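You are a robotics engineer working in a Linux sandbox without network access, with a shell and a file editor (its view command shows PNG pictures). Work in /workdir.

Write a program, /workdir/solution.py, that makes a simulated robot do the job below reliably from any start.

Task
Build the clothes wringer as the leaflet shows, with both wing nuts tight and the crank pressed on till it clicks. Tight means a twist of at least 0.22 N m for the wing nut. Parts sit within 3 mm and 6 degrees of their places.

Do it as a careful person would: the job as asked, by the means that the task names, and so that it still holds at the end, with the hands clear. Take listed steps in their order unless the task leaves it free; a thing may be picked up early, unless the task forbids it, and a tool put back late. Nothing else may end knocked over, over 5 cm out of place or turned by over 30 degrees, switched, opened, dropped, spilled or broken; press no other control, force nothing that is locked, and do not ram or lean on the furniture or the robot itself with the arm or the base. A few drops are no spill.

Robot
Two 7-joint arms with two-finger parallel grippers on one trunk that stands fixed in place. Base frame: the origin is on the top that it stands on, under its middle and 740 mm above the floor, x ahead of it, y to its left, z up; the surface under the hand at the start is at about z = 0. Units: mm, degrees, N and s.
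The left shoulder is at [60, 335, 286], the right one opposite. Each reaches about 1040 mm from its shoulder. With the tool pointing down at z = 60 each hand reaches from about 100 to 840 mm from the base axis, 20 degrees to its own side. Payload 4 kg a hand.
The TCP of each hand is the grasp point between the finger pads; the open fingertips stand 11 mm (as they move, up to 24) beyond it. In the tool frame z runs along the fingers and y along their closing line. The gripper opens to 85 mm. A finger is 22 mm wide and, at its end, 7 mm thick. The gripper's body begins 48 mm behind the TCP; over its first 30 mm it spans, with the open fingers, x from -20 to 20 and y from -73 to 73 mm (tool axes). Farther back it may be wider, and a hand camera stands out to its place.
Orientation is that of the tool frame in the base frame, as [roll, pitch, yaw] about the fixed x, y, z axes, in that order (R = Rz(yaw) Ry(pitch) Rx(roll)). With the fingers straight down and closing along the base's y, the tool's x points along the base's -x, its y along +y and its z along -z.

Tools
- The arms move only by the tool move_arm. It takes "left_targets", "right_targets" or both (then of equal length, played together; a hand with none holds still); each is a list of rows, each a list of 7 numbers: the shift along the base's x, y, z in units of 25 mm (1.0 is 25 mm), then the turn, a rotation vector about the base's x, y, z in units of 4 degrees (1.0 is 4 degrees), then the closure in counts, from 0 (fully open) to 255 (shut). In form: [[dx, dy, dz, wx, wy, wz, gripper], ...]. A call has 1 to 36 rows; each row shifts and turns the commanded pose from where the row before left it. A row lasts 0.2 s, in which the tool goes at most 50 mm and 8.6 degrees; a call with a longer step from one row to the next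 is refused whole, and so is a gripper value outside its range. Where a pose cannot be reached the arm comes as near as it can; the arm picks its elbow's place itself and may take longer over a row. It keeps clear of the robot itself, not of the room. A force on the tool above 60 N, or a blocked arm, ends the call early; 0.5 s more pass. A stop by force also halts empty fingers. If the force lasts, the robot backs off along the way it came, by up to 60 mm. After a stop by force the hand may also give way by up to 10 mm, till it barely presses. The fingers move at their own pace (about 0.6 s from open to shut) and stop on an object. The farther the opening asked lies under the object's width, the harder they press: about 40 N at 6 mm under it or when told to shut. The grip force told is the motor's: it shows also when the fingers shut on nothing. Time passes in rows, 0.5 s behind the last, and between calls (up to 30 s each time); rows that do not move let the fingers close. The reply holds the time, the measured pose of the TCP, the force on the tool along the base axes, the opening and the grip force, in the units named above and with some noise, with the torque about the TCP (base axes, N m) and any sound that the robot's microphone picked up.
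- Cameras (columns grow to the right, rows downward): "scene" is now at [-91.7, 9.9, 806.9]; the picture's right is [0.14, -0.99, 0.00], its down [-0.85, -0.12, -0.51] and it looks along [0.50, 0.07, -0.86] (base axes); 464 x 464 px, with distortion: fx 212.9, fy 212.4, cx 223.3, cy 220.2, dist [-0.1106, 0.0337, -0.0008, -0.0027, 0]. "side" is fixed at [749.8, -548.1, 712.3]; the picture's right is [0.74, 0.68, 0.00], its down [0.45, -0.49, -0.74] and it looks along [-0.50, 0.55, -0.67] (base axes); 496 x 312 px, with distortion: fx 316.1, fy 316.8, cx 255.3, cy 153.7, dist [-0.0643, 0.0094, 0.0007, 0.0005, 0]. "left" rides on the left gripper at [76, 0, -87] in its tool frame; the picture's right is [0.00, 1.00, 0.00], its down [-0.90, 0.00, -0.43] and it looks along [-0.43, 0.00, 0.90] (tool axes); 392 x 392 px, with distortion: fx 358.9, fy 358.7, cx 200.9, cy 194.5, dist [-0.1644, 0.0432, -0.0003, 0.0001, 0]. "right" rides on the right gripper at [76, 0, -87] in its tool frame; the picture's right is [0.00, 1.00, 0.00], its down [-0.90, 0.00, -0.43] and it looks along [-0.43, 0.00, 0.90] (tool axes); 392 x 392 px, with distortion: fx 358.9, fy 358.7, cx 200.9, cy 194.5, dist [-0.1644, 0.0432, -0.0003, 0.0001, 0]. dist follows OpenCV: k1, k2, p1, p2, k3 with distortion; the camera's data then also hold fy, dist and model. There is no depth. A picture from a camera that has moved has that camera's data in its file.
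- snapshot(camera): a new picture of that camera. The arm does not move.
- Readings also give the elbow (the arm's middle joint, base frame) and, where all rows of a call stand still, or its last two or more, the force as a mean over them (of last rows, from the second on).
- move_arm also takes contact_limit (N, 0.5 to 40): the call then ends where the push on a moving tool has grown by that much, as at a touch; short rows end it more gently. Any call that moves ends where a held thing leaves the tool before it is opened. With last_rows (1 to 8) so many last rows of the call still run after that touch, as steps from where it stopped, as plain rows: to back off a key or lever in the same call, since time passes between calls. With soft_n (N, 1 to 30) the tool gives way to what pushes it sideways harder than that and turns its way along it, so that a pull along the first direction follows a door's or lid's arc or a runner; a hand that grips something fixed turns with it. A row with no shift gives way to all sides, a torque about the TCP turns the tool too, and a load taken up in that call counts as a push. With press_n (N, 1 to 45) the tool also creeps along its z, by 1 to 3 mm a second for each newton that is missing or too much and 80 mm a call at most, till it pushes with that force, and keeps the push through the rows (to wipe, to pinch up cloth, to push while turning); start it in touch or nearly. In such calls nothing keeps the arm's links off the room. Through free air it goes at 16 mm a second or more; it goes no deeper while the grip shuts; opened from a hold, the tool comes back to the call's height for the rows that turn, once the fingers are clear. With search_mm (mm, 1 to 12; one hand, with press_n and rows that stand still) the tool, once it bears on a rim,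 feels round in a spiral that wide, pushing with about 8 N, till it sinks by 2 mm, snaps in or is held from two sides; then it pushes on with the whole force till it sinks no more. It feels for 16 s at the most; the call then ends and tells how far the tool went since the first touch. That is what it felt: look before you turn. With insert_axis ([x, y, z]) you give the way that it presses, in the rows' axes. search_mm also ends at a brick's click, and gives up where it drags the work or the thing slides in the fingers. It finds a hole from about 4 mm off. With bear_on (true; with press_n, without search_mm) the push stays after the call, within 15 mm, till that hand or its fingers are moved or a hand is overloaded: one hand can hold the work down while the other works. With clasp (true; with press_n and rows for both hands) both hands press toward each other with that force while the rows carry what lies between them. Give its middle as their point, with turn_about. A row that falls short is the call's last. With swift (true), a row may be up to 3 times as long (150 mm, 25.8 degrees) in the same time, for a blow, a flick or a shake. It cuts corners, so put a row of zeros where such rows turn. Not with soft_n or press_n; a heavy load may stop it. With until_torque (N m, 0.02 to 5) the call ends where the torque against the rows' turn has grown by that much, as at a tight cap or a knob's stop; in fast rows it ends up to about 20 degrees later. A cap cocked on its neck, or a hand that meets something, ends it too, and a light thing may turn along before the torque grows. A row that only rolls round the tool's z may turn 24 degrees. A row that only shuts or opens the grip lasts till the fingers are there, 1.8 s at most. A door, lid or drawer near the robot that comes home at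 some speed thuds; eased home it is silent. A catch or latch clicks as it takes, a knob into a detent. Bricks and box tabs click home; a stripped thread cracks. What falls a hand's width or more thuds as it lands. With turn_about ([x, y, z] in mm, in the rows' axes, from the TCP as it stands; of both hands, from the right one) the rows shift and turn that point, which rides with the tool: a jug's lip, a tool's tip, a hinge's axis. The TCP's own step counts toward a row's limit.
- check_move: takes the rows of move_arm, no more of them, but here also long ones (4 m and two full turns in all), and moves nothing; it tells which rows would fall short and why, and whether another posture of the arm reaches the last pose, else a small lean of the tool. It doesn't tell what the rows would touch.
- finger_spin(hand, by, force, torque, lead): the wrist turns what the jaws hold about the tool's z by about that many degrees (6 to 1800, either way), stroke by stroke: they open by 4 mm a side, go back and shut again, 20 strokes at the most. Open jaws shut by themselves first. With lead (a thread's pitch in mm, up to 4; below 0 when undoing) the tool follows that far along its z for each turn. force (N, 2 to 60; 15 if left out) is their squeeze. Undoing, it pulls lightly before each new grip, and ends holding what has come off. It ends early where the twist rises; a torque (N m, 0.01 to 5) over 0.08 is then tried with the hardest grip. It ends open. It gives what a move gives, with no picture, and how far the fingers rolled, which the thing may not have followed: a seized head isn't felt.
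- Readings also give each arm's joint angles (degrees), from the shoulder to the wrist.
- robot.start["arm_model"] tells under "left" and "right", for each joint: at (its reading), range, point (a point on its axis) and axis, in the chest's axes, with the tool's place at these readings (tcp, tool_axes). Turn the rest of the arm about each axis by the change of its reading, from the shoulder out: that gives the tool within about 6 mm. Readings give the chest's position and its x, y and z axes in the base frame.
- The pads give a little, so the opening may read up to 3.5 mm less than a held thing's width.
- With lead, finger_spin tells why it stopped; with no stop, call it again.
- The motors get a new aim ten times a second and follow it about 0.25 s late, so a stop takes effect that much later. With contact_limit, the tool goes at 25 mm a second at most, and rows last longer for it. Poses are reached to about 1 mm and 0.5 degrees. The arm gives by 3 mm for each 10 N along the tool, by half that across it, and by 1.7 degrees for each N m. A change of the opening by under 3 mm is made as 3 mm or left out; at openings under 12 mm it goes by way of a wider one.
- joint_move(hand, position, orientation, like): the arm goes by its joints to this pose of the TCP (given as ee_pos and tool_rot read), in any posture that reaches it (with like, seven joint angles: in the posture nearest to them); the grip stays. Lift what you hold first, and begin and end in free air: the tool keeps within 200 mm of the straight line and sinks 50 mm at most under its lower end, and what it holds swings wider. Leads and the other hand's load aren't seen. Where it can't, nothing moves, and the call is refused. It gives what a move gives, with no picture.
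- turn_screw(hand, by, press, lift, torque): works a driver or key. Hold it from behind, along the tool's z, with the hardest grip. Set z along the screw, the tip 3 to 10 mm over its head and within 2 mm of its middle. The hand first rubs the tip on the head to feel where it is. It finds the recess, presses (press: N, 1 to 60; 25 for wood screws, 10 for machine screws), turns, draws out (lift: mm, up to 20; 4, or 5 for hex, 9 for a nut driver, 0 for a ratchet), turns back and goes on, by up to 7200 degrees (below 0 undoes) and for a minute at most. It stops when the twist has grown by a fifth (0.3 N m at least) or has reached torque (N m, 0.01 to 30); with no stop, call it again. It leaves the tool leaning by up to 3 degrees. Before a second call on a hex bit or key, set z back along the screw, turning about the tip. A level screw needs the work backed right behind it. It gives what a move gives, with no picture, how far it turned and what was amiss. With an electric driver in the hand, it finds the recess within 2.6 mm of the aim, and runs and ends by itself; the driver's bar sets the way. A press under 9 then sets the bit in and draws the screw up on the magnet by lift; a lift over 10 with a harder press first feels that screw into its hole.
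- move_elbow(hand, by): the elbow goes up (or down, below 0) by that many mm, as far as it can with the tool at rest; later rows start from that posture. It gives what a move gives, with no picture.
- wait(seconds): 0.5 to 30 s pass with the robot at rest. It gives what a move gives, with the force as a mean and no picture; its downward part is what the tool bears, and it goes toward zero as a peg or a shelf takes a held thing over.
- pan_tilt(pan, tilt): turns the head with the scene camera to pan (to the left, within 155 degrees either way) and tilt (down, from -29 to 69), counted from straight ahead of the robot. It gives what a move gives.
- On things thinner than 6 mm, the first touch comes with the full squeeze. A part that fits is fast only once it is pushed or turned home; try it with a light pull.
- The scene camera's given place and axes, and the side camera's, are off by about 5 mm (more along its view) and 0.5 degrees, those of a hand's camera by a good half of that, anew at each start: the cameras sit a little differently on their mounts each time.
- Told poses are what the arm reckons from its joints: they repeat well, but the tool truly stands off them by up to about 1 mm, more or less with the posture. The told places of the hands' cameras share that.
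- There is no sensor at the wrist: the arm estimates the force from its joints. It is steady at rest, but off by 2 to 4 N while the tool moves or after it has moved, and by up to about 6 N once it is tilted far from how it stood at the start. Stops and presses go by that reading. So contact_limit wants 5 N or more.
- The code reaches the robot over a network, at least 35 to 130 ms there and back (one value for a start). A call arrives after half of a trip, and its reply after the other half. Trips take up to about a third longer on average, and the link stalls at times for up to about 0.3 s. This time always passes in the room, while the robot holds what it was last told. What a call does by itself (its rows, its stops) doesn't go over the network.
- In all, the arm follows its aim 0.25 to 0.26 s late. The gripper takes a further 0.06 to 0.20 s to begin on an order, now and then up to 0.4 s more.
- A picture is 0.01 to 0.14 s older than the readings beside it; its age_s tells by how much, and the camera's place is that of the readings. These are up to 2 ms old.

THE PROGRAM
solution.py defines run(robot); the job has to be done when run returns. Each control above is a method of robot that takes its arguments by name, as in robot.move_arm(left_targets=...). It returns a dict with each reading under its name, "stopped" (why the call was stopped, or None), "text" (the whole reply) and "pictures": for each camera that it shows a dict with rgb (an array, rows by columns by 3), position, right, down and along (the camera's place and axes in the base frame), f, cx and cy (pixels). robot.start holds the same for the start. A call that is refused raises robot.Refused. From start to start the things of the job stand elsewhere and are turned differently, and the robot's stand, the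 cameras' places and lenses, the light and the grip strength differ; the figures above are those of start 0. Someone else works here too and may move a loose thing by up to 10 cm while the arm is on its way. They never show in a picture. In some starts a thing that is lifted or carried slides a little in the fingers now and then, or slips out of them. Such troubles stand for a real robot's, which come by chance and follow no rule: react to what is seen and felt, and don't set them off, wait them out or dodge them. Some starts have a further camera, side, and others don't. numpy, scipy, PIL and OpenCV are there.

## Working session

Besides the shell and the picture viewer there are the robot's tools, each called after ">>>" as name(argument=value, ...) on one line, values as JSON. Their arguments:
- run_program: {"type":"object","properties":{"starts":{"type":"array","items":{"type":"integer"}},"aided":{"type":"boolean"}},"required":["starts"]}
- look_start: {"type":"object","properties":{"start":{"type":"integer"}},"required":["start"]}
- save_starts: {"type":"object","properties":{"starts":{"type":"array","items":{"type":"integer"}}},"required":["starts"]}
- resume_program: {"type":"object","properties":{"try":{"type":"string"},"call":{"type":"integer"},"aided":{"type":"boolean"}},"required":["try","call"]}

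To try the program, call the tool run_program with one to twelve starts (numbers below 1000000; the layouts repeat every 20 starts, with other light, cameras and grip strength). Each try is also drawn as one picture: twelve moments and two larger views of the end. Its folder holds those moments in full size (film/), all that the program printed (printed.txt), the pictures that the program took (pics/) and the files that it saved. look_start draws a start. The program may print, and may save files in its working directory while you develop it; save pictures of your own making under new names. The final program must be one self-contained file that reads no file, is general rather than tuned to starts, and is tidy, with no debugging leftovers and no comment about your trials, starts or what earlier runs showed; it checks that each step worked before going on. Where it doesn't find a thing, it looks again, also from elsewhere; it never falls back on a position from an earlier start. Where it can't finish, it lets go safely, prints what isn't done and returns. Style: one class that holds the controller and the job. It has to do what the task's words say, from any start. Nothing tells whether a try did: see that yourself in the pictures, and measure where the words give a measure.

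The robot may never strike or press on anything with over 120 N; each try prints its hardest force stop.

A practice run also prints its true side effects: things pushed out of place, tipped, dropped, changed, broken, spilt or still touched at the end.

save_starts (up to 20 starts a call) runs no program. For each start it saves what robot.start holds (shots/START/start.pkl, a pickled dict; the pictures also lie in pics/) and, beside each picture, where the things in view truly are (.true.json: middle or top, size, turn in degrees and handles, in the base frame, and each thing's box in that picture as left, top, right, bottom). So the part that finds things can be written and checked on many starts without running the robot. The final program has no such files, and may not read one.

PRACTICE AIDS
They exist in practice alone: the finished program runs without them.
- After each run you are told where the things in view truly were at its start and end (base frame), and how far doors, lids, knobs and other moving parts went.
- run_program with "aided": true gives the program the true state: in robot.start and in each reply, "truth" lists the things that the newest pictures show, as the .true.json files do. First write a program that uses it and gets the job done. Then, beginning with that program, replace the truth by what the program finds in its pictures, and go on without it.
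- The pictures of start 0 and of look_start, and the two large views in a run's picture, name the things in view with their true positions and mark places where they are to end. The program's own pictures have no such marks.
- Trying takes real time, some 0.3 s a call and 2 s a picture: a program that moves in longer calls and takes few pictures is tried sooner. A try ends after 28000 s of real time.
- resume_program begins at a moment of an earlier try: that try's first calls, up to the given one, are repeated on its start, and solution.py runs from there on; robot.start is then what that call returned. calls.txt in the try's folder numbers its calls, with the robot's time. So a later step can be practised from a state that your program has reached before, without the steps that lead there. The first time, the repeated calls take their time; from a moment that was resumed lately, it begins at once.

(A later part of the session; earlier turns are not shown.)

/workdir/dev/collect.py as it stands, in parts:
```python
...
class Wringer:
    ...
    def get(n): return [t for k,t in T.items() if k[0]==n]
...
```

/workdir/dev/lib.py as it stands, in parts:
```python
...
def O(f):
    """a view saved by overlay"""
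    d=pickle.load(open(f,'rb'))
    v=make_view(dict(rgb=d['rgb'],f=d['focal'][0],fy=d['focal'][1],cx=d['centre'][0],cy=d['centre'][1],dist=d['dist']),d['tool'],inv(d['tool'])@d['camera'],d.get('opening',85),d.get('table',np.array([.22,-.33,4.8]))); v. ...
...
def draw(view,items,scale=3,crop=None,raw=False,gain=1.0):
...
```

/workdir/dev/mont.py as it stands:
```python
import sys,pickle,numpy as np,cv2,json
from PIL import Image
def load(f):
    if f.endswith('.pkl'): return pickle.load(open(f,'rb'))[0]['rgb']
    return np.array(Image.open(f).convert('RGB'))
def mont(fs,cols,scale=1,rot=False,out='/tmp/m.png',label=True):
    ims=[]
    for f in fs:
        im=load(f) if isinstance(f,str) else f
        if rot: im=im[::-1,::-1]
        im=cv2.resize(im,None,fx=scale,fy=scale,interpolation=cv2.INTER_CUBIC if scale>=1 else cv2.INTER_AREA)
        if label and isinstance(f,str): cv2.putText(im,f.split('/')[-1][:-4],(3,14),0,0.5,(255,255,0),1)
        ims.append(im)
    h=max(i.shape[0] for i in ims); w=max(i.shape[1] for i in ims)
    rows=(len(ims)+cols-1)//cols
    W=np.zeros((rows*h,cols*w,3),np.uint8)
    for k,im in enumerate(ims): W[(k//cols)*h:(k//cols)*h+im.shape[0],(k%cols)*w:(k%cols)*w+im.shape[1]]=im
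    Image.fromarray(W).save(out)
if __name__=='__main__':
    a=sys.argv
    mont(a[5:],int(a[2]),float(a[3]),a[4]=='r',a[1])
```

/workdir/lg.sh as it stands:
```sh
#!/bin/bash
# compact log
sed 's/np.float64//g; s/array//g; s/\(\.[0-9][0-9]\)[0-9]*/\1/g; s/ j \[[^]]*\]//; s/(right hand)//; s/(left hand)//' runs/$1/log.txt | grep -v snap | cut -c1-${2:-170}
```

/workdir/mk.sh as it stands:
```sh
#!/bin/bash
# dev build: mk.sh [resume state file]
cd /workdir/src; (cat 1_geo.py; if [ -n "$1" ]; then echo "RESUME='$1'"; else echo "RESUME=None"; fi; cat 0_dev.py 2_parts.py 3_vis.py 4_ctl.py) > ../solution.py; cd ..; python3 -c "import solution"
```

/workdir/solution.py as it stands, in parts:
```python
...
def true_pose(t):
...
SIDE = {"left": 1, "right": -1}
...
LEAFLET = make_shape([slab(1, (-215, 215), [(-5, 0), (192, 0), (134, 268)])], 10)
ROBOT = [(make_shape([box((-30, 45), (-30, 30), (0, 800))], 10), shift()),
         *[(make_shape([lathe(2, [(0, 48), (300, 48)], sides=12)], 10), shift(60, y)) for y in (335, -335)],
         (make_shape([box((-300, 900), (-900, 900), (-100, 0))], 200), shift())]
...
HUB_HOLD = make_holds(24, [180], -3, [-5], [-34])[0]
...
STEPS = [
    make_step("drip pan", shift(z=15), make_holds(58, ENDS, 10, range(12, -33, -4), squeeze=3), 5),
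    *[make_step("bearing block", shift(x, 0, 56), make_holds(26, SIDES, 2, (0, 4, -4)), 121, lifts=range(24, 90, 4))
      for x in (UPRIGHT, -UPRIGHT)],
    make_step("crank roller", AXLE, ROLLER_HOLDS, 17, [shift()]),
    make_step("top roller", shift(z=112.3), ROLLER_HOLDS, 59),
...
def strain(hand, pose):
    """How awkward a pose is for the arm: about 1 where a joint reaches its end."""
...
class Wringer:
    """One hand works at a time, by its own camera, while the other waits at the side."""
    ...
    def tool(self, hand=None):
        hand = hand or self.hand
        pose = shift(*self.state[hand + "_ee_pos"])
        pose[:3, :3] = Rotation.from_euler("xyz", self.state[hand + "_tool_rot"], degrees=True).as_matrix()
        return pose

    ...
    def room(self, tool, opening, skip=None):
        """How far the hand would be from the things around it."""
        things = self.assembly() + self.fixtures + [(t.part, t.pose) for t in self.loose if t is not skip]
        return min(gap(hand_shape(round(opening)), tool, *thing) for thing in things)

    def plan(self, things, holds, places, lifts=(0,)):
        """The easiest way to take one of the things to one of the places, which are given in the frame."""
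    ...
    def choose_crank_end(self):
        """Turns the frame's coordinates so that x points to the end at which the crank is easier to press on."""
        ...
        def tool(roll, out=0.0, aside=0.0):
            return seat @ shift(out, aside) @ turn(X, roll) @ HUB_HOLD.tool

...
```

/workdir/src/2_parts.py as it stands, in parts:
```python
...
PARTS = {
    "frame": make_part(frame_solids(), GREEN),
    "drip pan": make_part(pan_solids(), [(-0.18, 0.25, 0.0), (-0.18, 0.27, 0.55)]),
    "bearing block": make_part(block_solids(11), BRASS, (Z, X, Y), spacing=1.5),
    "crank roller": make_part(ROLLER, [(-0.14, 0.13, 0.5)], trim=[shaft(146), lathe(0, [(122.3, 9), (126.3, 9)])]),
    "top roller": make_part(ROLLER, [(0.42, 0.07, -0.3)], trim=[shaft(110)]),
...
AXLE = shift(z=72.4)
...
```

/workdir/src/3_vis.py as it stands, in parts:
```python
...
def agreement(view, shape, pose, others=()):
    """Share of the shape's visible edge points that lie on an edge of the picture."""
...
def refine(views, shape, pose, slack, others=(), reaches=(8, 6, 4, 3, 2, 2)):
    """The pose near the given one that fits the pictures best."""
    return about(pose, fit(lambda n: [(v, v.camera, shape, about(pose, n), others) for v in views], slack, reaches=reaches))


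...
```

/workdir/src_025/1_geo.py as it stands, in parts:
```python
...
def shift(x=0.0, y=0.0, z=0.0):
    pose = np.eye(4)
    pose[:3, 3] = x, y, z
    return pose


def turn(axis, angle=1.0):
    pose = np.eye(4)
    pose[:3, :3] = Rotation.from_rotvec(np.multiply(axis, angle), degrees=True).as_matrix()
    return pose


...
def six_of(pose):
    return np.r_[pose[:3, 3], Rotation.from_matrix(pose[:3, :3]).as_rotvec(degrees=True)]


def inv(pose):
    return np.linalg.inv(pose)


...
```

```bash
cd /workdir && ./lg.sh 019_start3 200 | sed -n '/#411/,$p' | head -30; ./lg.sh 021_start3 200 | head -50; grep -E "^ *7(44|48|52|56|60|64|65|66|67|68|69)\b" runs/026_start9/calls.txt | cut -c1-250; python3 - <<'EOF'
exec(open('/workdir/dev/lib.py').read())
R='/workdir/runs/026_start9/'
C=PARTS['crank']; ims=[]
for f in ['o725_near','o729_near','o732_held','o738_aim','o742_aim','o746_aim','o750_aim','o754_aim','o758_aim','o762_aim']:
    v=O(R+f+'.pkl'); d=pickle.load(open(R+f+'.pkl','rb')); p0=v.poses[0]
    c=[refine([v],C,p0@turn(X,r)@turn(Y,q),[2,2,2,8,8,8]) for r in (0,-10,-20) for q in (0,)]+[refine([v],C,p0@turn(X,r)@turn(Z,q),[2,2,2,8,8,8]) for r in (0,-10,-20) for q in (-7,7)]
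    p=max(c,key=lambda p:agreement(v,C,p))
    seat=d['frame']@AXLE@shift(126.3)
    q=inv(seat)@p
    print(f,round(agreement(v,C,p0),2),round(agreement(v,C,p),2),'mouth',q[:3,3],'axis',np.degrees(q[1:3,0]),'roll',six_of(q)[3].round(1),' model mouth',(inv(seat)@p0)[:3,3])
    ims.append(draw(v,[(C,p)],scale=1.3,gain=1.6))
mont(ims,4)
EOF
```

```text
#411 t744/45 16 l {'contact_limit': 8} [325.1 -98.6 88.1] [178.3 22.9 -97.7] F [-2.8 -1. 3.6] T [0.08 -0.3 -0.1 ] o 24.0 39.2
('poke', 0, 2) [10.8 -0.12 3.5 ] [1.35 -2.65 3.6 ]
#413 t748/58 21 l {'contact_limit': 12} [326. -90.1 88.2] [178.3 22.3 -97.7] F [-1.8 -1.9 1.5] T [-0.16 -0.43 -0.01] o 23.7 38.9 stopped in row 17 : the force on the tool changed by as much as was ask
on [2.25 -0.32 3.6 ] [2.12 -1.54 1.5 ]
==== KEEP on 414
#416 t750/5 3 l [325.8 -90.8 87.9] [178.2 22.8 -97.8] F [-1.9 -0.74 3.79] T [-0.03 -0.36 -0.05] o 23.7 38.9
#417 t751/9 3 l [325.8 -90.3 87.9] [178.2 22.5 -97.8] F [-1.96 -2.26 3.79] T [-0.2 -0.36 0.02] o 23.7 38.5
1 [134.72 -1.55 89.34] [2.43 -1.6 3.6 ]
#418 t752/12 3 l [325.9 -90. 88.1] [178.3 22.3 -97.7] F [-1.62 -4.08 3.21] T [-0.23 -0.34 0.06] o 23.7 38.5
2 [134.41 -1.49 89.54] [4.28 -1.16 3.1 ]
#419 t754/15 3 l [325.9 -89.9 88.1] [178.2 22.2 -97.8] F [-2.29 -6.05 2.66] T [-0.21 -0.33 0.08] o 23.7 39.4
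3 [134.31 -1.51 89.54] [6.26 -1.61 2.7 ]
#420 t755/18 3 l [325.7 -89.8 88.3] [178.3 22.1 -97.8] F [-1.73 -9.74 1.89] T [-0.14 -0.33 0.11] o 23.7 38.9
4 [134.24 -1.72 89.74] [10.05 -0.51 2. ]
#421 t756/22 3 l [325.6 -89.7 88.4] [178.4 22.1 -97.8] F [-1.25 -11.72 1.34] T [-0.14 -0.36 0.1 ] o 23.7 39.4
5 [134.15 -1.83 89.84] [11.87 0.22 1.4 ]
#422 t757/26 3 l [325.6 -89.5 88.6] [178.4 21.8 -97.9] F [-1.66 -14.94 0.61] T [-0.17 -0.36 0.07] o 23.7 38.7
6 [133.96 -1.86 90.04] [15.21 0.15 0.6 ]
#423 t758/30 3 l [325.6 -89.6 88.7] [178.4 21.7 -98. ] F [-1.21 -16.83 0.1 ] T [-0.21 -0.36 0.07] o 23.7 38.3
7 [134.06 -1.84 90.14] [16.83 0.87 0.2 ]
#424 t760/33 3 l [325.6 -89.5 88.8] [178.5 21.6 -98. ] F [-0.8 -18.37 -0.35] T [-0.22 -0.37 0.05] o 23.7 38.9
8 [133.96 -1.86 90.24] [18.45 1.58 -0.4 ]
9 [132.68 -1.32 90.14] [19.91 1.97 -2.6 ]
#426 t762/41 3 l [326.2 -88.2 88.8] [178.6 21.2 -98. ] F [0.06 -21.54 -2.92] T [-0.26 -0.33 -0.02] o 23.7 38.4
10 [132.59 -1.43 90.24] [21.32 2.76 -2.9 ]
#427 t763/45 3 l [326.3 -88. 88.8] [178.6 20.9 -98.1] F [-0.91 -23.63 -3.5 ] T [-0.31 -0.33 -0.01] o 23.7 38.3
11 [132.38 -1.35 90.24] [23.56 1.84 -3.5 ]
#428 t764/49 3 l [326.3 -87.9 88.8] [178.6 20.9 -98.2] F [-1.26 -24.2 -3.04] T [-0.24 -0.3 -0.01] o 23.7 38.8
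12 [132.28 -1.37 90.24] [24.07 1.8 -3. ]
#429 t766/54 3 l [326.3 -87.8 88.8] [178.6 20.8 -98.2] F [-1.53 -25.18 -2.19] T [-0.11 -0.21 -0.04] o 23.7 38.7
13 [132.18 -1.38 90.24] [25.1 1.63 -2.2 ]
#430 t767/58 3 l [326.2 -87.8 88.8] [178.7 20.7 -98.2] F [-1.79 -25.64 -1.66] T [-0.06 -0.25 -0.03] o 23.7 38.6
14 [132.19 -1.48 90.24] [25.53 1.39 -1.7 ]
#431 t768/62 3 l [326.2 -87.7 88.9] [178.7 20.7 -98.3] F [-3.34 -26.35 -1.26] T [0. -0.23 -0.01] o 23.7 39.1
15 [132.09 -1.49 90.34] [26.59 0.21 -1.2 ]
dict_keys(['stopped', 'text', 'time', 'left_ee_pos', 'left_tool_rot', 'left_contact_force', 'left_mean force', 'left_torque', 'left_opening', 'left_grip_force', 'left_joint angles', 'left_elbow', 'rig
[{'name': 'wringer frame', 'centre': [343.0, 42.0, 101.0], 'size': [244.0, 110.0, 202.0], 'yaw': -97.0, 'tilt': 0, 'foot_top_z': [0.0, 202.0]}, {'name': 'crank roller', 'centre': [341.0, 27.0, 73.0], 
#433 t771/71 11 l [326.3 -88.2 88.8] [178.3 22.4 -97.9] F [-1.8 -2.4 2.5] T [-0.18 -0.26 -0.12] o 23.7 38.8
#434 t773/74 3 l [326.4 -88.2 88.8] [178.2 22.4 -98. ] F [-2.56 0.71 0.34] T [0.01 -0.29 -0.04] o 39.7 0.1
#435 t776/78 11 l [325.9 -86.5 137.3] [178.1 22.9 -97.5] F [-1.4 0.5 0. ] T [-0.09 -0.14 0.03] o 39.7 0.1
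[{'name': 'wringer frame', 'centre': [343.0, 42.0, 101.0], 'size': [244.0, 110.0, 202.0], 'yaw': -97.0, 'tilt': 0, 'foot_top_z': [0.0, 202.0]}, {'name': 'crank roller', 'centre': [341.0, 27.0, 73.0], 
#437 t778/79 3 l [325.9 -86.4 136.9] [178.1 22.9 -97.5] F [-1.54 0.56 -0.02] T [-0.09 -0.14 0.04] o 85.1 0.0
[{'name': 'wringer frame', 'centre': [343.0, 42.0, 101.0], 'size': [244.0, 110.0, 202.0], 'yaw': -97.0, 'tilt': 0, 'foot_top_z': [0.0, 202.0]}, {'name': 'crank roller', 'centre': [341.0, 27.0, 73.0], 
==== KEEP pressed 438
744 1443.7 s move_arm
748 1449.4 s move_arm
752 1455.4 s move_arm
756 1461.7 s move_arm
760 1468.4 s move_arm
764 1475.8 s move_arm
765 1477.6 s move_arm
766 1479.5 s move_arm
767 1481.3 s move_arm
768 1483.2 s move_arm
769 1484.2 s move_arm
o725_near 1.0 1.0 mouth [-113.15  162.66  -57.04] axis [10.78  4.53] roll 16.4  model mouth [-113.19  162.66  -57.16]
o729_near 0.4 0.78 mouth [-114.22  162.68  -56.11] axis [10.33  5.8 ] roll 17.3  model mouth [-113.95  162.84  -55.98]
o732_held 0.58 0.82 mouth [-114.78  163.51  -56.08] axis [9.64 5.5 ] roll 16.3  model mouth [-115.19  163.51  -55.99]
o738_aim 0.58 0.81 mouth [ 29.06 -70.46 199.39] axis [1.61 1.21] roll 102.2  model mouth [ 29.74 -70.47 199.6 ]
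o742_aim 0.58 0.77 mouth [29.53 -1.05 -1.2 ] axis [1.49 1.47] roll 101.8  model mouth [29.93 -1.03 -1.13]
o746_aim 0.33 0.69 mouth [20.41 -0.25  0.02] axis [ 3.25 -5.77] roll 97.8  model mouth [20.22 -0.05 -0.69]
o750_aim 0.29 0.68 mouth [20.52 -0.1  -0.38] axis [ 3.67 -6.33] roll 95.6  model mouth [20.33  0.16 -1.38]
o754_aim 0.3 0.71 mouth [20.87  0.31  0.24] axis [ 3.65 -6.02] roll 95.1  model mouth [20.66  0.59 -0.85]
o758_aim 0.19 0.65 mouth [19.66 -1.19  0.92] axis [ 3.41 -5.67] roll 83.0  model mouth [19.8  -0.88 -0.9 ]
o762_aim 0.19 0.66 mouth [18.76 -0.87  4.49] axis [ 2.97 -4.79] roll 82.3  model mouth [18.76 -0.53  2.7 ]
```

View /tmp/m.png

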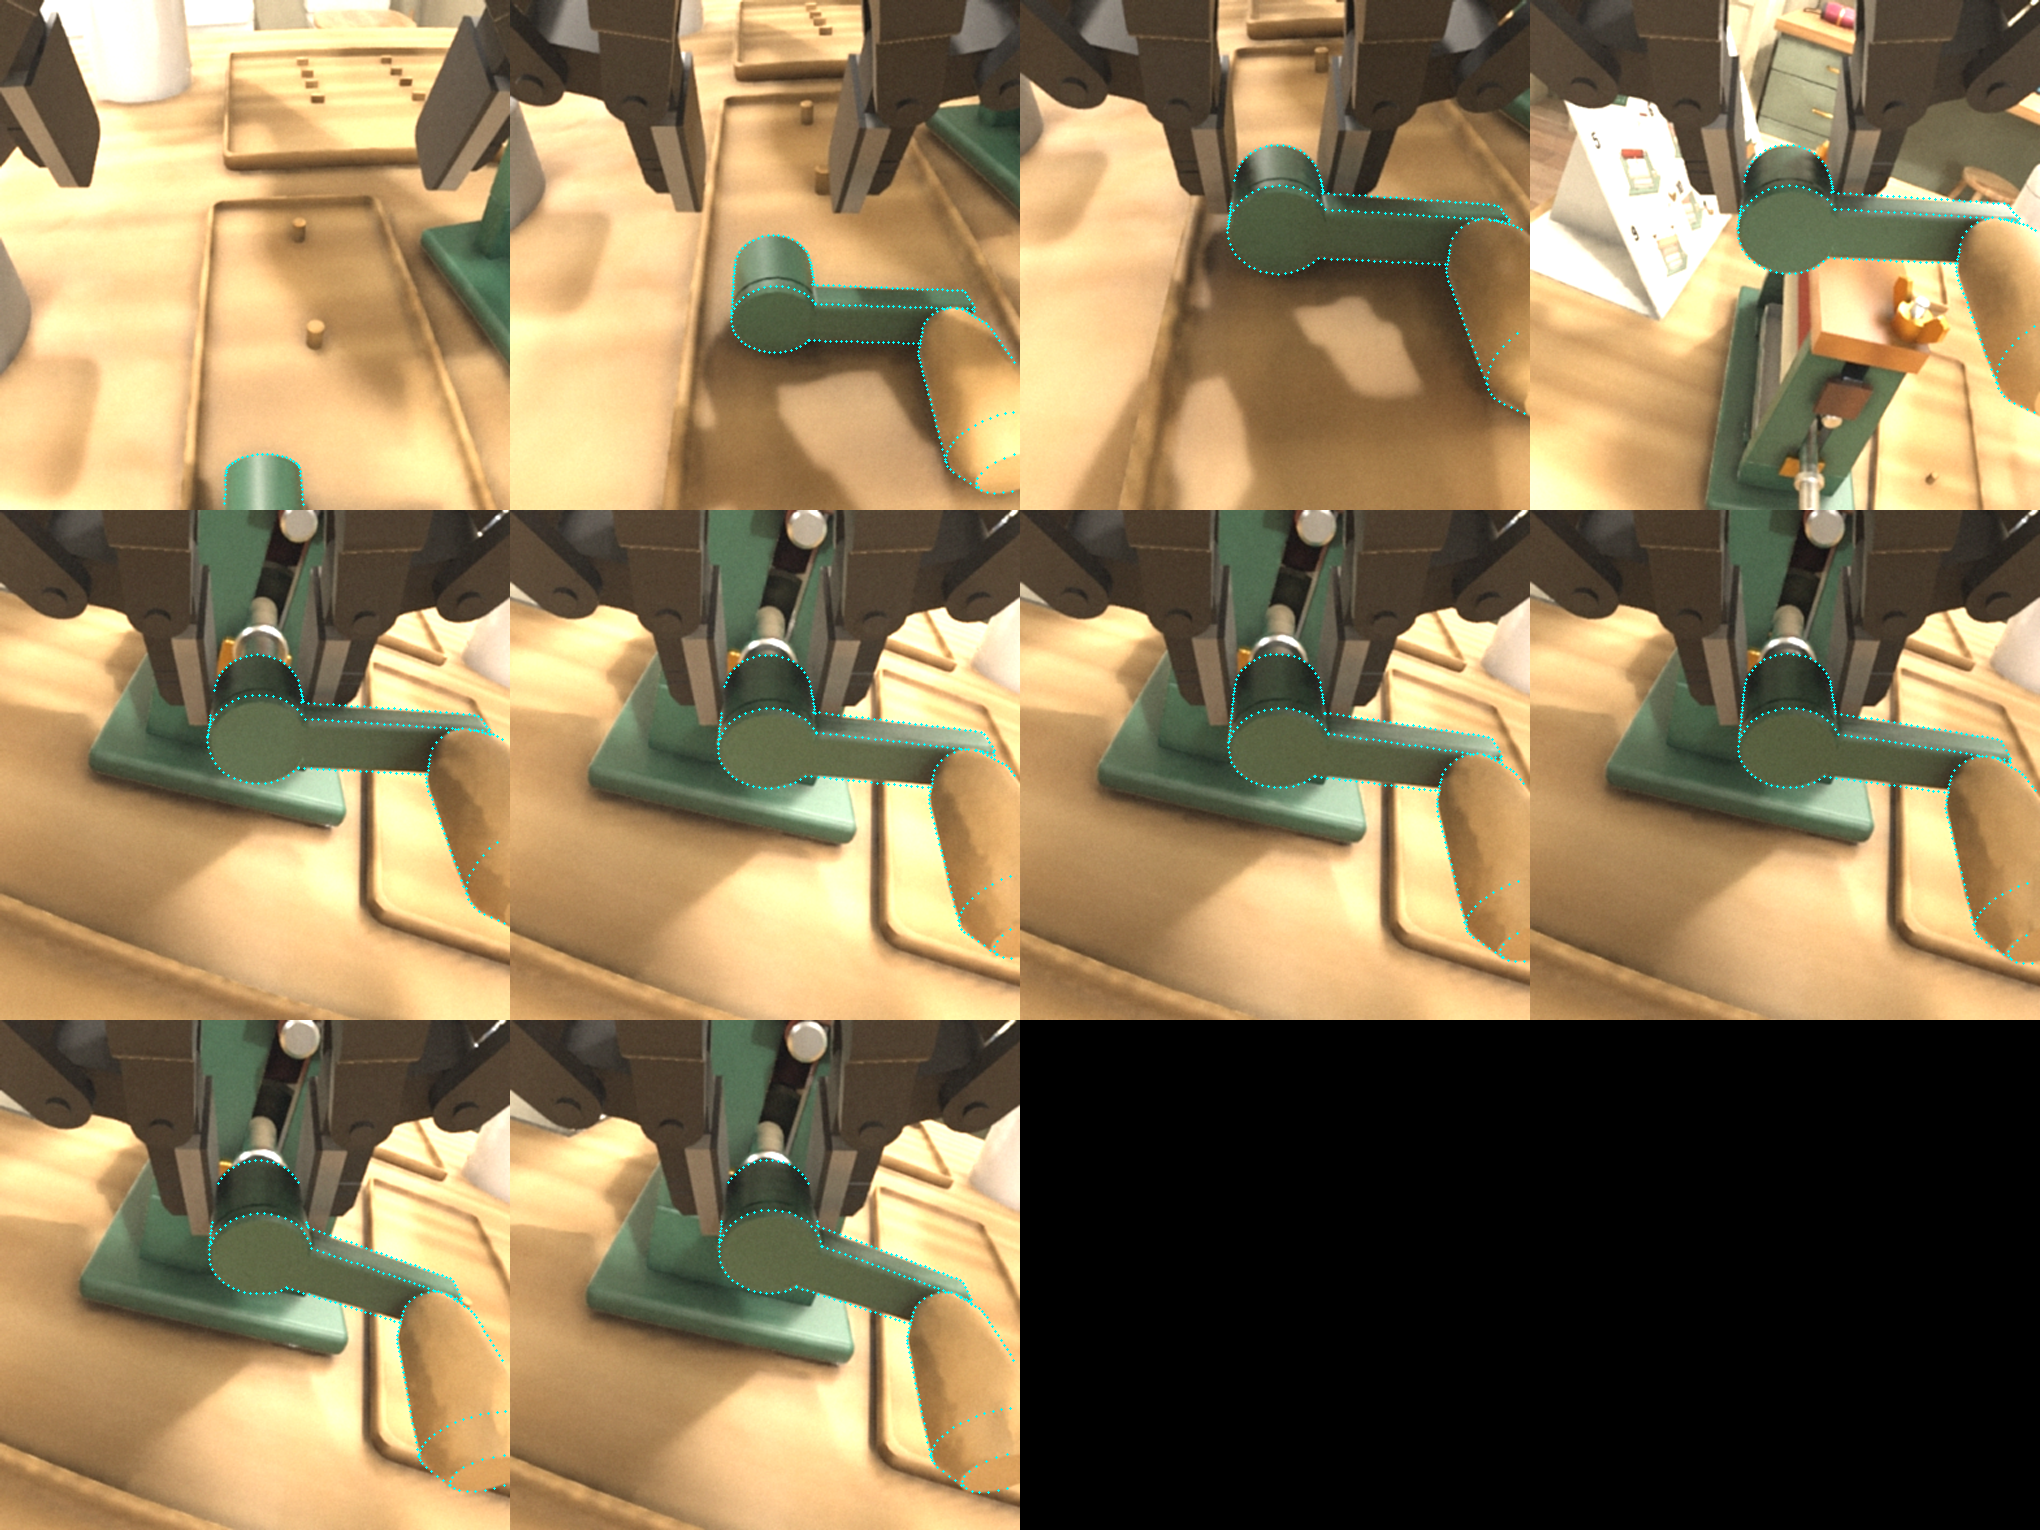

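```bash
cd /workdir && R=runs/026_start9; ./lg.sh 026_start9 200 | sed -n '/KEEP wing nut 500/,/TROUBLE/p' | tail -14;  ./lg.sh 026_start9 200 | sed -n '/^#575/,/^plan/p'; python3 dev/mont.py /tmp/m.png 3 0.7 n $R/o514_near.jpg $R/o521_near.jpg $R/o578_near.jpg $R/o585_near.jpg $R/o592_near.jpg $R/o595_held.jpg
```

```text
#509 t983/259 9 r [143.7 -78.5 99.2] [-179.9 30. 85.8] F [1.4 1.3 -0.8] T [-0.54 0.04 -0.24] o 85.1 0.0
near [1.08 -1.56 0.16] [146. -60.4 12.13] [16.7 73.3 -0.19] 0.89 TRUE [147.0, -47.0, 13.0] y177.0 t90 d[-0.06 0.94 1.92]
#511 t984/261 3 r [146.6 -35.4 85.7] [-179.9 30.2 87.6] F [2.3 1. -1.1] T [-0.47 0.11 -0.13] o 85.1 0.1
#512 t986/262 3 r [146.6 -35.4 85.9] [-179.9 30.1 87.6] F [2.41 1.09 -0.93] T [-0.48 0.11 -0.17] o 51.3 0.0
#513 t987/263 2 r [146.9 -35.8 61.3] [-179.9 30.2 87.6] F [1.9 0.3 0.6] T [-0.18 0.24 -0.12] o 51.3 0.1
near [-0.06 0.47 0.92] [145.94 -59.93 13.05] [18.5 71.5 -0.38] 0.94 TRUE [147.0, -47.0, 13.0] y177.0 t90 d[-0.39 0.09 1.46]
#515 t989/265 3 r [146.9 -35.7 61.4] [-179.9 30.1 87.6] F [1.99 0.3 0.53] T [-0.17 0.22 -0.13] o 25.3 0.2
#516 t991/266 5 r [145.6 -43.7 52.2] [-179.9 30.1 87.6] F [2. 1.7 -0.5] T [-0.48 0.1 -0.24] o 25.3 0.0
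#517 t995/270 17 r {'contact_limit': 7} [145. -43.2 41. ] [-180. 30.1 87.6] F [0.7 0.8 4.4] T [-0.35 0.1 -0.02] o 25.5 0.6
#518 t996/272 5 r [145.8 -44.2 45.2] [-179.9 30.1 87.6] F [1.3 0. 0.2] T [-0.3 0.1 -0.07] o 25.3 0.0
#519 t997/273 2 r [144.4 -34.6 61.6] [-179.9 30.1 87.6] F [1.1 -0.2 -1.2] T [-0.39 0.04 -0.1 ] o 25.3 0.1
#520 t999/274 3 r [144.6 -34.7 61.4] [-179.9 30.1 87.6] F [1.07 -0.19 -1.23] T [-0.39 0.03 -0.11] o 51.3 0.1
near [-0.91 -1.06 0.02] [142.12 -60.86 13.07] [-1.19 83.19 6.71] 0.29 TRUE [152.0, -48.0, 13.0] y176.0 t90 d[-8.98 -0.47 1.83]
TROUBLE wing nut it is no longer where it was
#575 t1089/348 3 l [151.8 -39.9 86.7] [180. -15.2 -94.9] F [0.1 1.5 1.1] T [-0.23 0.09 -0.11] o 85.1 0.0
#576 t1090/350 3 l [151.9 -39.9 86.8] [180. -15.2 -94.9] F [0.14 1.46 0.97] T [-0.26 0.11 -0.12] o 51.3 0.1
#577 t1092/350 3 l [151.5 -40. 61.4] [180. -15.2 -94.9] F [-0.6 0.5 2.2] T [-0.11 -0.1 0.11] o 51.3 0.1
near [0.22 -0.01 -0.17] [149.7 -59.19 11.86] [16.35 73.62 -0.94] 0.81 TRUE [152.0, -48.0, 13.0] y176.0 t90 d[-1.13 1.52 -0.17]
#579 t1094/353 3 l [151.6 -40.1 61.7] [-180. -14.7 -94.9] F [0.43 1.38 1.85] T [-0.28 0.16 0. ] o 25.3 0.0
#580 t1096/355 5 l [149.6 -49.9 51. ] [-180. -15.1 -95.3] F [-0.2 0.9 2. ] T [-0.16 0.01 0.1 ] o 25.3 0.2
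#581 t1099/358 16 l {'contact_limit': 7} [149.8 -49.7 40.1] [-180. -15.1 -95.3] F [0.6 1. 4.8] T [-0.12 -0.02 -0.03] o 25.3 0.0
#582 t1101/360 5 l [149.5 -50. 44.7] [-180. -15.1 -95.3] F [0.8 0.3 1.6] T [-0.03 0.17 -0.09] o 25.3 0.0
#583 t1102/361 2 l [149.4 -39.3 60.7] [-180. -15.1 -95.3] F [1.6 -0.8 -0.2] T [0.09 0.05 -0.14] o 25.3 0.1
#584 t1103/362 3 l [149.4 -39.4 60.6] [-180. -15.1 -95.3] F [1.57 -0.76 -0.2 ] T [0.08 0.04 -0.14] o 51.3 0.0
near [-0.59 -0.34 0.03] [146.56 -59.29 11.89] [-6.48 82.98 2.69] 0.74 TRUE [148.0, -48.0, 13.0] y176.0 t90 d[-0.78 1.03 -0.07]
#586 t1105/364 3 l [149.4 -39.4 60.6] [-180. -15.1 -95.3] F [1.56 -0.73 -0.22] T [0.1 0.04 -0.14] o 25.3 0.1
#587 t1107/365 5 l [147.7 -50.1 51.7] [-180. -15.1 -95.3] F [-0.3 1.2 2. ] T [-0.1 0. 0.09] o 25.3 0.1
#588 t1111/369 17 l {'contact_limit': 7} [147.9 -50.4 40.2] [-179.9 -15.1 -95.3] F [0.2 2. 3.9] T [-0.4 0. 0.16] o 25.3 0.1
#589 t1112/370 5 l [147.5 -50. 45.1] [-180. -15.1 -95.3] F [0.4 0.1 -0.7] T [-0.17 0.08 -0.31] o 25.3 0.0
#590 t1114/371 2 l [149.5 -40.2 61.1] [-179.9 -15.2 -95.3] F [0.3 0.6 0.9] T [-0.2 0.03 -0.17] o 25.3 0.0
#591 t1115/372 3 l [149.4 -39.9 60.8] [-179.9 -14.6 -95.3] F [-1.5 -0.2 1.12] T [-0.03 -0.31 -0.11] o 51.3 0.0
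near [-0.66 -0.08 0.01] [146.91 -59.46 11.9 ] [4.32 84.68 3.1 ] 0.74 TRUE [148.0, -48.0, 13.0] y176.0 t90 d[-0.21 1.11 0.07]
#593 t1119/375 13 l {'contact_limit': 8} [148.6 -40. 30.4] [179.9 -15.1 -93.3] F [-0.3 -0.4 2.7] T [0.02 -0.24 0.03] o 51.3 0.0
#594 t1121/377 3 l [148.6 -40. 30.5] [-180. -15.1 -93.3] F [-0.57 -0.1 2.62] T [-0.05 -0.24 0.05] o 40.0 36.4
held [-0.37 0.59 -0.93 1.03 0.65 -0.15] seen [-0.16 0.61 -1.3 1.04 0.7 -0.17] 0.84 0.82 TRUE [148.0, -48.0, 13.0] y177.0 t90 d[-0.65 1.08 -0.38]
#596 t1123/380 6 l [148.4 -40.2 61.1] [-180. -15.1 -93.3] F [0.9 1.3 -0.3] T [-0.29 0.14 -0.22] o 40.0 36.4
#597 t1125/383 11 l [148. -39.6 289.9] [179.9 -15.1 -93.2] F [-0.3 -0.3 0.5] T [0.04 -0.07 -0.07] o 40.0 36.3
#598 t1130/389 21 l [300.4 -64.7 289.7] [177.9 75.9 -171.7] F [-3.5 1.6 0.1] T [-0.15 0.01 -0.26] o 40.0 36.0
#599 t1131/391 move_elbow l {'by': 300} [300.2 -64.5 289.7] [178.1 75.8 -171.6] F [-1.9 0.8 0.1] T [-0.01 0.16 0. ] o 40.0 36.0
#600 t1133/392 4 l [299.7 -62.5 230.6] [178.1 75.8 -171.6] F [-1.5 0.7 1.8] T [-0.09 0.17 0.12] o 40.0 36.3
watch 0.12 0.83 0.82 TRUE [318.0, -60.0, 224.0] y99.0 t1 d[-1.01 -0.46 1.05]
#602 t1135/396 7 l {'contact_limit': 8} [299.7 -63.6 208.8] [178.1 75.8 -171.5] F [-1.8 1.7 3. ] T [-0.03 0.51 -0.17] o 40.0 36.1
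#603 t1138/400 12 l {'contact_limit': 6} [299.8 -63.8 200.5] [178.6 75.9 -171. ] F [-3.2 0.8 2.8] T [-0.04 0.12 -0.05] o 40.0 36.3 stopped in row 12 : the force on the tool changed by as much as was a
#604 t1140/402 3 l [299.8 -63.8 200.5] [178.6 75.9 -171. ] F [-3.21 0.75 2.04] T [-0.04 0.14 -0.07] o 50.8 0.0
#605 t1142/404 6 l [299.8 -63.6 225.7] [178.7 75.9 -170.9] F [-2.2 1.4 0.8] T [-0.06 0.04 -0.28] o 50.8 0.0
#606 t1143/404 3 l [299.5 -63.5 259.4] [178.7 75.9 -170.9] F [-2.3 0.8 -0.6] T [0.05 -0.18 -0.3 ] o 50.8 0.1
#607 t1144/406 3 l [299.4 -63.5 259.5] [178.6 75.9 -171. ] F [-2.25 0.81 -0.6 ] T [0.06 -0.18 -0.3 ] o 84.9 0.1
plan wing nut 0.18 right ((0.06), (0.11), ((0.00), 0), ([0. , 0. , 27.8, 0. , 0. , 90. ]), (-170.60), (-150.54))
```

View /tmp/m.png

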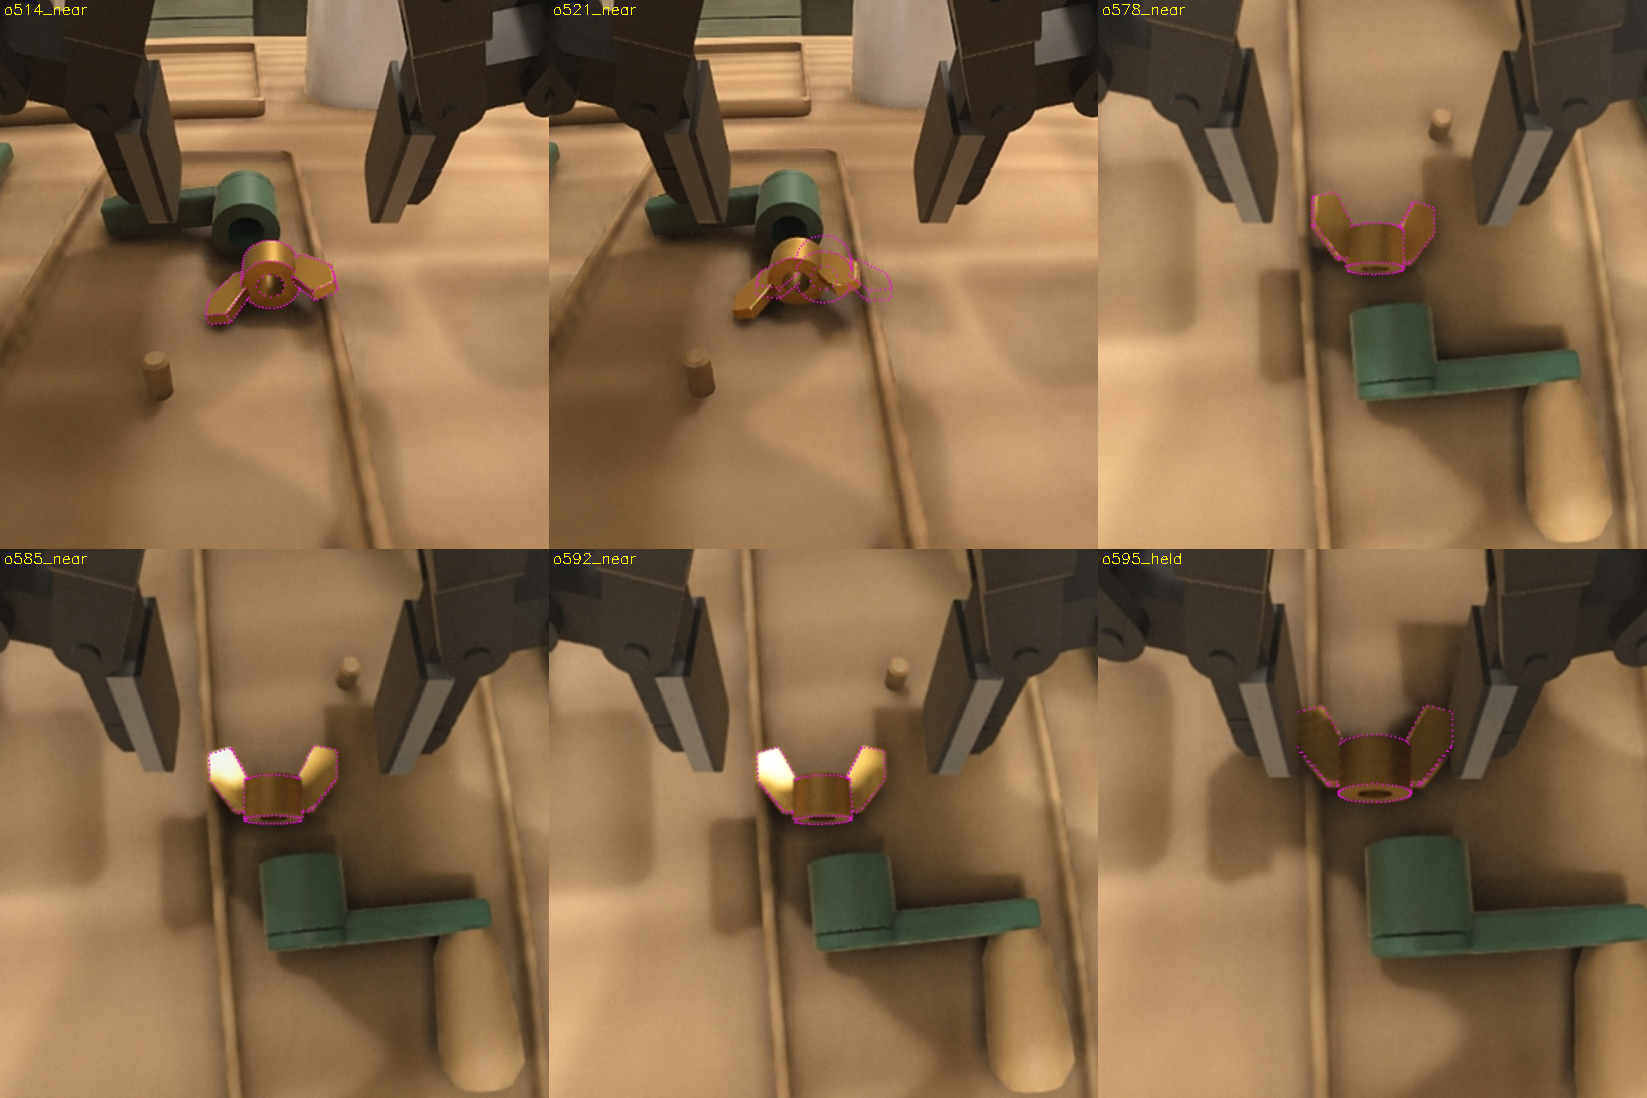

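```bash
cd /workdir && cat dev/t_plan.py; cat tab.py | head -20; ls shots | head -30
```

```text
import sys,glob,json,time
src=open('/workdir/solution.py').read(); exec(src)
OUT=[]
def log(*a): OUT.append(a)
for s in map(int,sys.argv[1:]):
    T={}
    for f in glob.glob(f'/workdir/shots/{s}/**/*.true.json',recursive=True):
        d=json.load(open(f)); d=d if isinstance(d,list) else d.get('things',d)
        for t in d: T[t['name'],tuple(t['centre'])]=t
    w=Wringer.__new__(Wringer); w.hand='left'; w.built=[]; w.loose=[]; w.shunned=[]; w.fixtures=list(ROBOT)
    for t in T.values():
        n=t['name'].replace('wringer ','')
        if n=='frame': w.frames={h:true_pose(t) for h in SIDE}
        elif n=='leaflet': w.fixtures.append((LEAFLET,shift(t['centre'][0]-96,t['centre'][1])))
        elif n in PARTS: w.loose.append(SimpleNamespace(name=n,part=PARTS[n],pose=true_pose(t),middle=np.array(t['centre'],float)))
    t0=time.time(); OUT.clear(); w.choose_crank_end(); line=[f"ends {OUT[0][2]} {OUT[1][2]}"]
    for st in STEPS:
        th=[t for t in w.loose if t.name==st.name]
        p=w.plan(th,st.holds,[st.seat@t for t in st.turns],st.lifts); thing=p.thing if p.hand else th[0]
        if st.name=='wing nut' and abs(thing.pose[2,2])<.7:
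            for k in (0,1):
                thing.pose=thing.pose@shift(z=11.5)@turn(X,180)@shift(z=-11.5)
                p=w.plan([thing],TIPPING_HOLDS[st.name],[shift(z=182)@turn(Z,a) for a in range(0,360,20)]); line.append(f"tip {p.hand[0]}{p.cost:.1f} {norm(lean_of(p.hold.tool)):.0f}({p.dev[0]:.1f},{p.dev[1]:.1f},{p.dev[2][0]:.1f})" if p.hand else 'tip NONE')
            thing.pose=w.frames['left']@p.place; p=w.plan([thing],st.holds,[st.seat@t for t in st.turns])
        line.append(f"{st.name[:4]} {p.hand[0]}{p.cost:.1f}"+(f"({p.dev[0]:.1f},{p.dev[1]:.1f},{p.dev[2][0]:.1f},{p.lift})" if p.cost>0.9 else '') if p.hand else st.name+' NONE')
        if p.hand: w.hand=p.hand
        w.loose=[t for t in w.loose if t is not thing]; w.built.append((st.part,st.seat))
    print(s,' | '.join(line),f'{time.time()-t0:.0f}s',flush=True)
import json,glob,pickle
for s in range(20):
    th={}
    for f in sorted(glob.glob(f'shots/{s}/pics/*.true.json')):
        for t in json.load(open(f))['things']:
            th[(t['name'],tuple(t['centre']))]=t
    d=pickle.load(open(f'shots/{s}/start.pkl','rb'))
    print('==',s,list(d['pictures']),d['head pan, tilt'],d['left_ee_pos'],d['right_ee_pos'],d['chest position'],[ (c,p['rgb'].shape[:2],p['f']) for c,p in d['pictures'].items()])
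    print('; '.join(f"{k[0].replace('wringer ','')} {[int(x) for x in k[1]]} y{int(t['yaw'])} t{t['tilt']}" for k,t in sorted(th.items())))
0
1
10
11
12
13
14
15
16
17
18
19
2
3
4
5
6
7
8
9
```

```bash
cd /workdir && ./mk.sh && cat > dev/t_hang.py <<'EOF'
import sys,glob,json,time
src=open('/workdir/solution.py').read(); exec(src)
OUT=[]
def log(*a): OUT.append(a)
for s in map(int,sys.argv[1:]):
    T={}
    for f in glob.glob(f'/workdir/shots/{s}/**/*.true.json',recursive=True):
        d=json.load(open(f)); d=d if isinstance(d,list) else d.get('things',d)
        for t in d: T[t['name'],tuple(t['centre'])]=t
    w=Wringer.__new__(Wringer); w.hand='left'; w.built=[]; w.loose=[]; w.shunned=[]; w.fixtures=list(ROBOT)
    for t in T.values():
        n=t['name'].replace('wringer ','')
        if n=='frame': w.frames={h:true_pose(t) for h in SIDE}
        elif n=='leaflet': w.fixtures.append((LEAFLET,shift(t['centre'][0]-96,t['centre'][1])))
        elif n=='crank': w.loose.append(SimpleNamespace(name=n,part=PARTS[n],pose=true_pose(t),middle=np.array(t['centre'],float)))
    w.choose_crank_end(); st=STEPS[-1]; w.built=[(q.part,q.seat) for q in STEPS[:-1]]
    p=w.plan(w.loose,st.holds,[st.seat@t for t in st.turns]); w.hand=p.hand; w.loose=[]
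    seat=w.frames[p.hand]@st.seat
    print(s,p.hand,round(p.cost,2),'roll',round(six_of(inv(st.seat)@p.place)[3]),'hand roll',round(six_of(inv(st.seat)@p.place@p.hold.tool@inv(HUB_HOLD.tool))[3]),' '.join(f"{r}:{strain(p.hand,seat@turn(X,r)@HUB_HOLD.tool):.1f}/{w.room(seat@turn(X,r)@HUB_HOLD.tool,36):.0f}" for r in range(-60,61,15)),flush=True)
EOF
python3 dev/t_hang.py $(seq 0 19)
```

```text
0 left 0.82 roll 75 hand roll -15 -60:0.5/4 -45:0.4/4 -30:0.4/5 -15:0.4/7 0:0.7/8 15:10.0/1 30:10.0/-21 45:10.0/-36 60:10.0/-47
1 left 0.56 roll 105 hand roll 15 -60:10.0/-47 -45:2.6/-40 -30:0.7/5 -15:0.3/7 0:0.1/8 15:0.1/7 30:0.1/5 45:0.1/4 60:0.1/4
2 left 0.58 roll 105 hand roll 15 -60:10.0/-42 -45:10.0/-30 -30:10.0/5 -15:10.0/7 0:0.2/8 15:0.0/7 30:0.0/5 45:0.0/4 60:0.1/4
3 left 0.55 roll 105 hand roll 15 -60:10.0/-6 -45:10.0/4 -30:10.0/5 -15:0.4/7 0:0.0/8 15:0.0/7 30:0.0/5 45:0.0/4 60:0.1/4
4 left 0.89 roll 90 hand roll 0 -60:10.0/4 -45:10.0/4 -30:10.0/5 -15:0.3/7 0:0.1/8 15:0.0/7 30:0.0/5 45:0.1/4 60:0.1/4
5 left 0.53 roll 105 hand roll 15 -60:10.0/4 -45:10.0/4 -30:10.0/5 -15:0.5/7 0:0.0/8 15:0.0/7 30:0.0/5 45:0.0/4 60:0.1/4
6 left 0.59 roll 105 hand roll 15 -60:10.0/-43 -45:10.0/-42 -30:10.0/5 -15:10.0/7 0:10.0/8 15:0.1/7 30:0.0/5 45:0.0/4 60:0.1/4
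7 left 0.65 roll 105 hand roll 15 -60:10.0/-41 -45:10.0/-17 -30:10.0/5 -15:10.0/7 0:0.1/8 15:0.0/7 30:0.0/5 45:0.0/4 60:0.1/4
8 left 0.69 roll 105 hand roll 15 -60:10.0/-34 -45:10.0/-38 -30:10.0/1 -15:10.0/7 0:10.0/8 15:0.1/7 30:0.0/5 45:0.0/4 60:0.1/4
9 left 0.91 roll 105 hand roll 15 -60:10.0/4 -45:10.0/4 -30:10.0/5 -15:10.0/7 0:10.0/8 15:0.2/7 30:0.1/5 45:0.1/4 60:0.1/4
10 left 0.91 roll 105 hand roll 15 -60:10.0/-45 -45:10.0/-34 -30:10.0/5 -15:10.0/7 0:0.3/8 15:0.1/7 30:0.0/5 45:0.0/4 60:0.1/4
11 left 0.81 roll 105 hand roll 15 -60:10.0/-21 -45:10.0/4 -30:10.0/5 -15:10.0/7 0:0.1/8 15:0.0/7 30:0.0/5 45:0.1/4 60:0.1/4
12 left 0.56 roll 75 hand roll -15 -60:0.1/4 -45:0.0/4 -30:0.0/5 -15:0.0/7 0:0.1/8 15:10.0/7 30:10.0/5 45:10.0/-12 60:10.0/-44
13 left 0.51 roll 90 hand roll 0 -60:10.0/4 -45:10.0/4 -30:0.2/5 -15:0.0/7 0:0.0/8 15:0.0/7 30:0.0/5 45:0.1/4 60:0.6/4
14 left 0.62 roll 90 hand roll 0 -60:10.0/4 -45:10.0/4 -30:10.0/5 -15:0.1/7 0:0.0/8 15:0.0/7 30:0.0/5 45:0.1/4 60:0.2/4
15 left 0.66 roll 105 hand roll 15 -60:10.0/-22 -45:10.0/4 -30:10.0/5 -15:10.0/7 0:0.1/8 15:0.0/7 30:0.0/5 45:0.0/4 60:0.1/4
16 left 0.84 roll 90 hand roll 0 -60:10.0/4 -45:10.0/4 -30:10.0/5 -15:0.3/7 0:0.0/8 15:0.0/7 30:0.0/5 45:0.1/4 60:0.2/4
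17 left 0.86 roll 105 hand roll 15 -60:10.0/-9 -45:10.0/4 -30:10.0/5 -15:10.0/7 0:0.1/8 15:0.0/7 30:0.0/5 45:0.1/4 60:0.1/4
18 left 0.64 roll 105 hand roll 15 -60:10.0/-38 -45:10.0/-0 -30:10.0/5 -15:10.0/7 0:0.1/8 15:0.0/7 30:0.0/5 45:0.0/4 60:0.1/4
19 left 0.61 roll 90 hand roll 0 -60:10.0/4 -45:10.0/4 -30:0.4/5 -15:0.0/7 0:0.0/8 15:0.0/7 30:0.0/5 45:0.1/4 60:0.5/4
```

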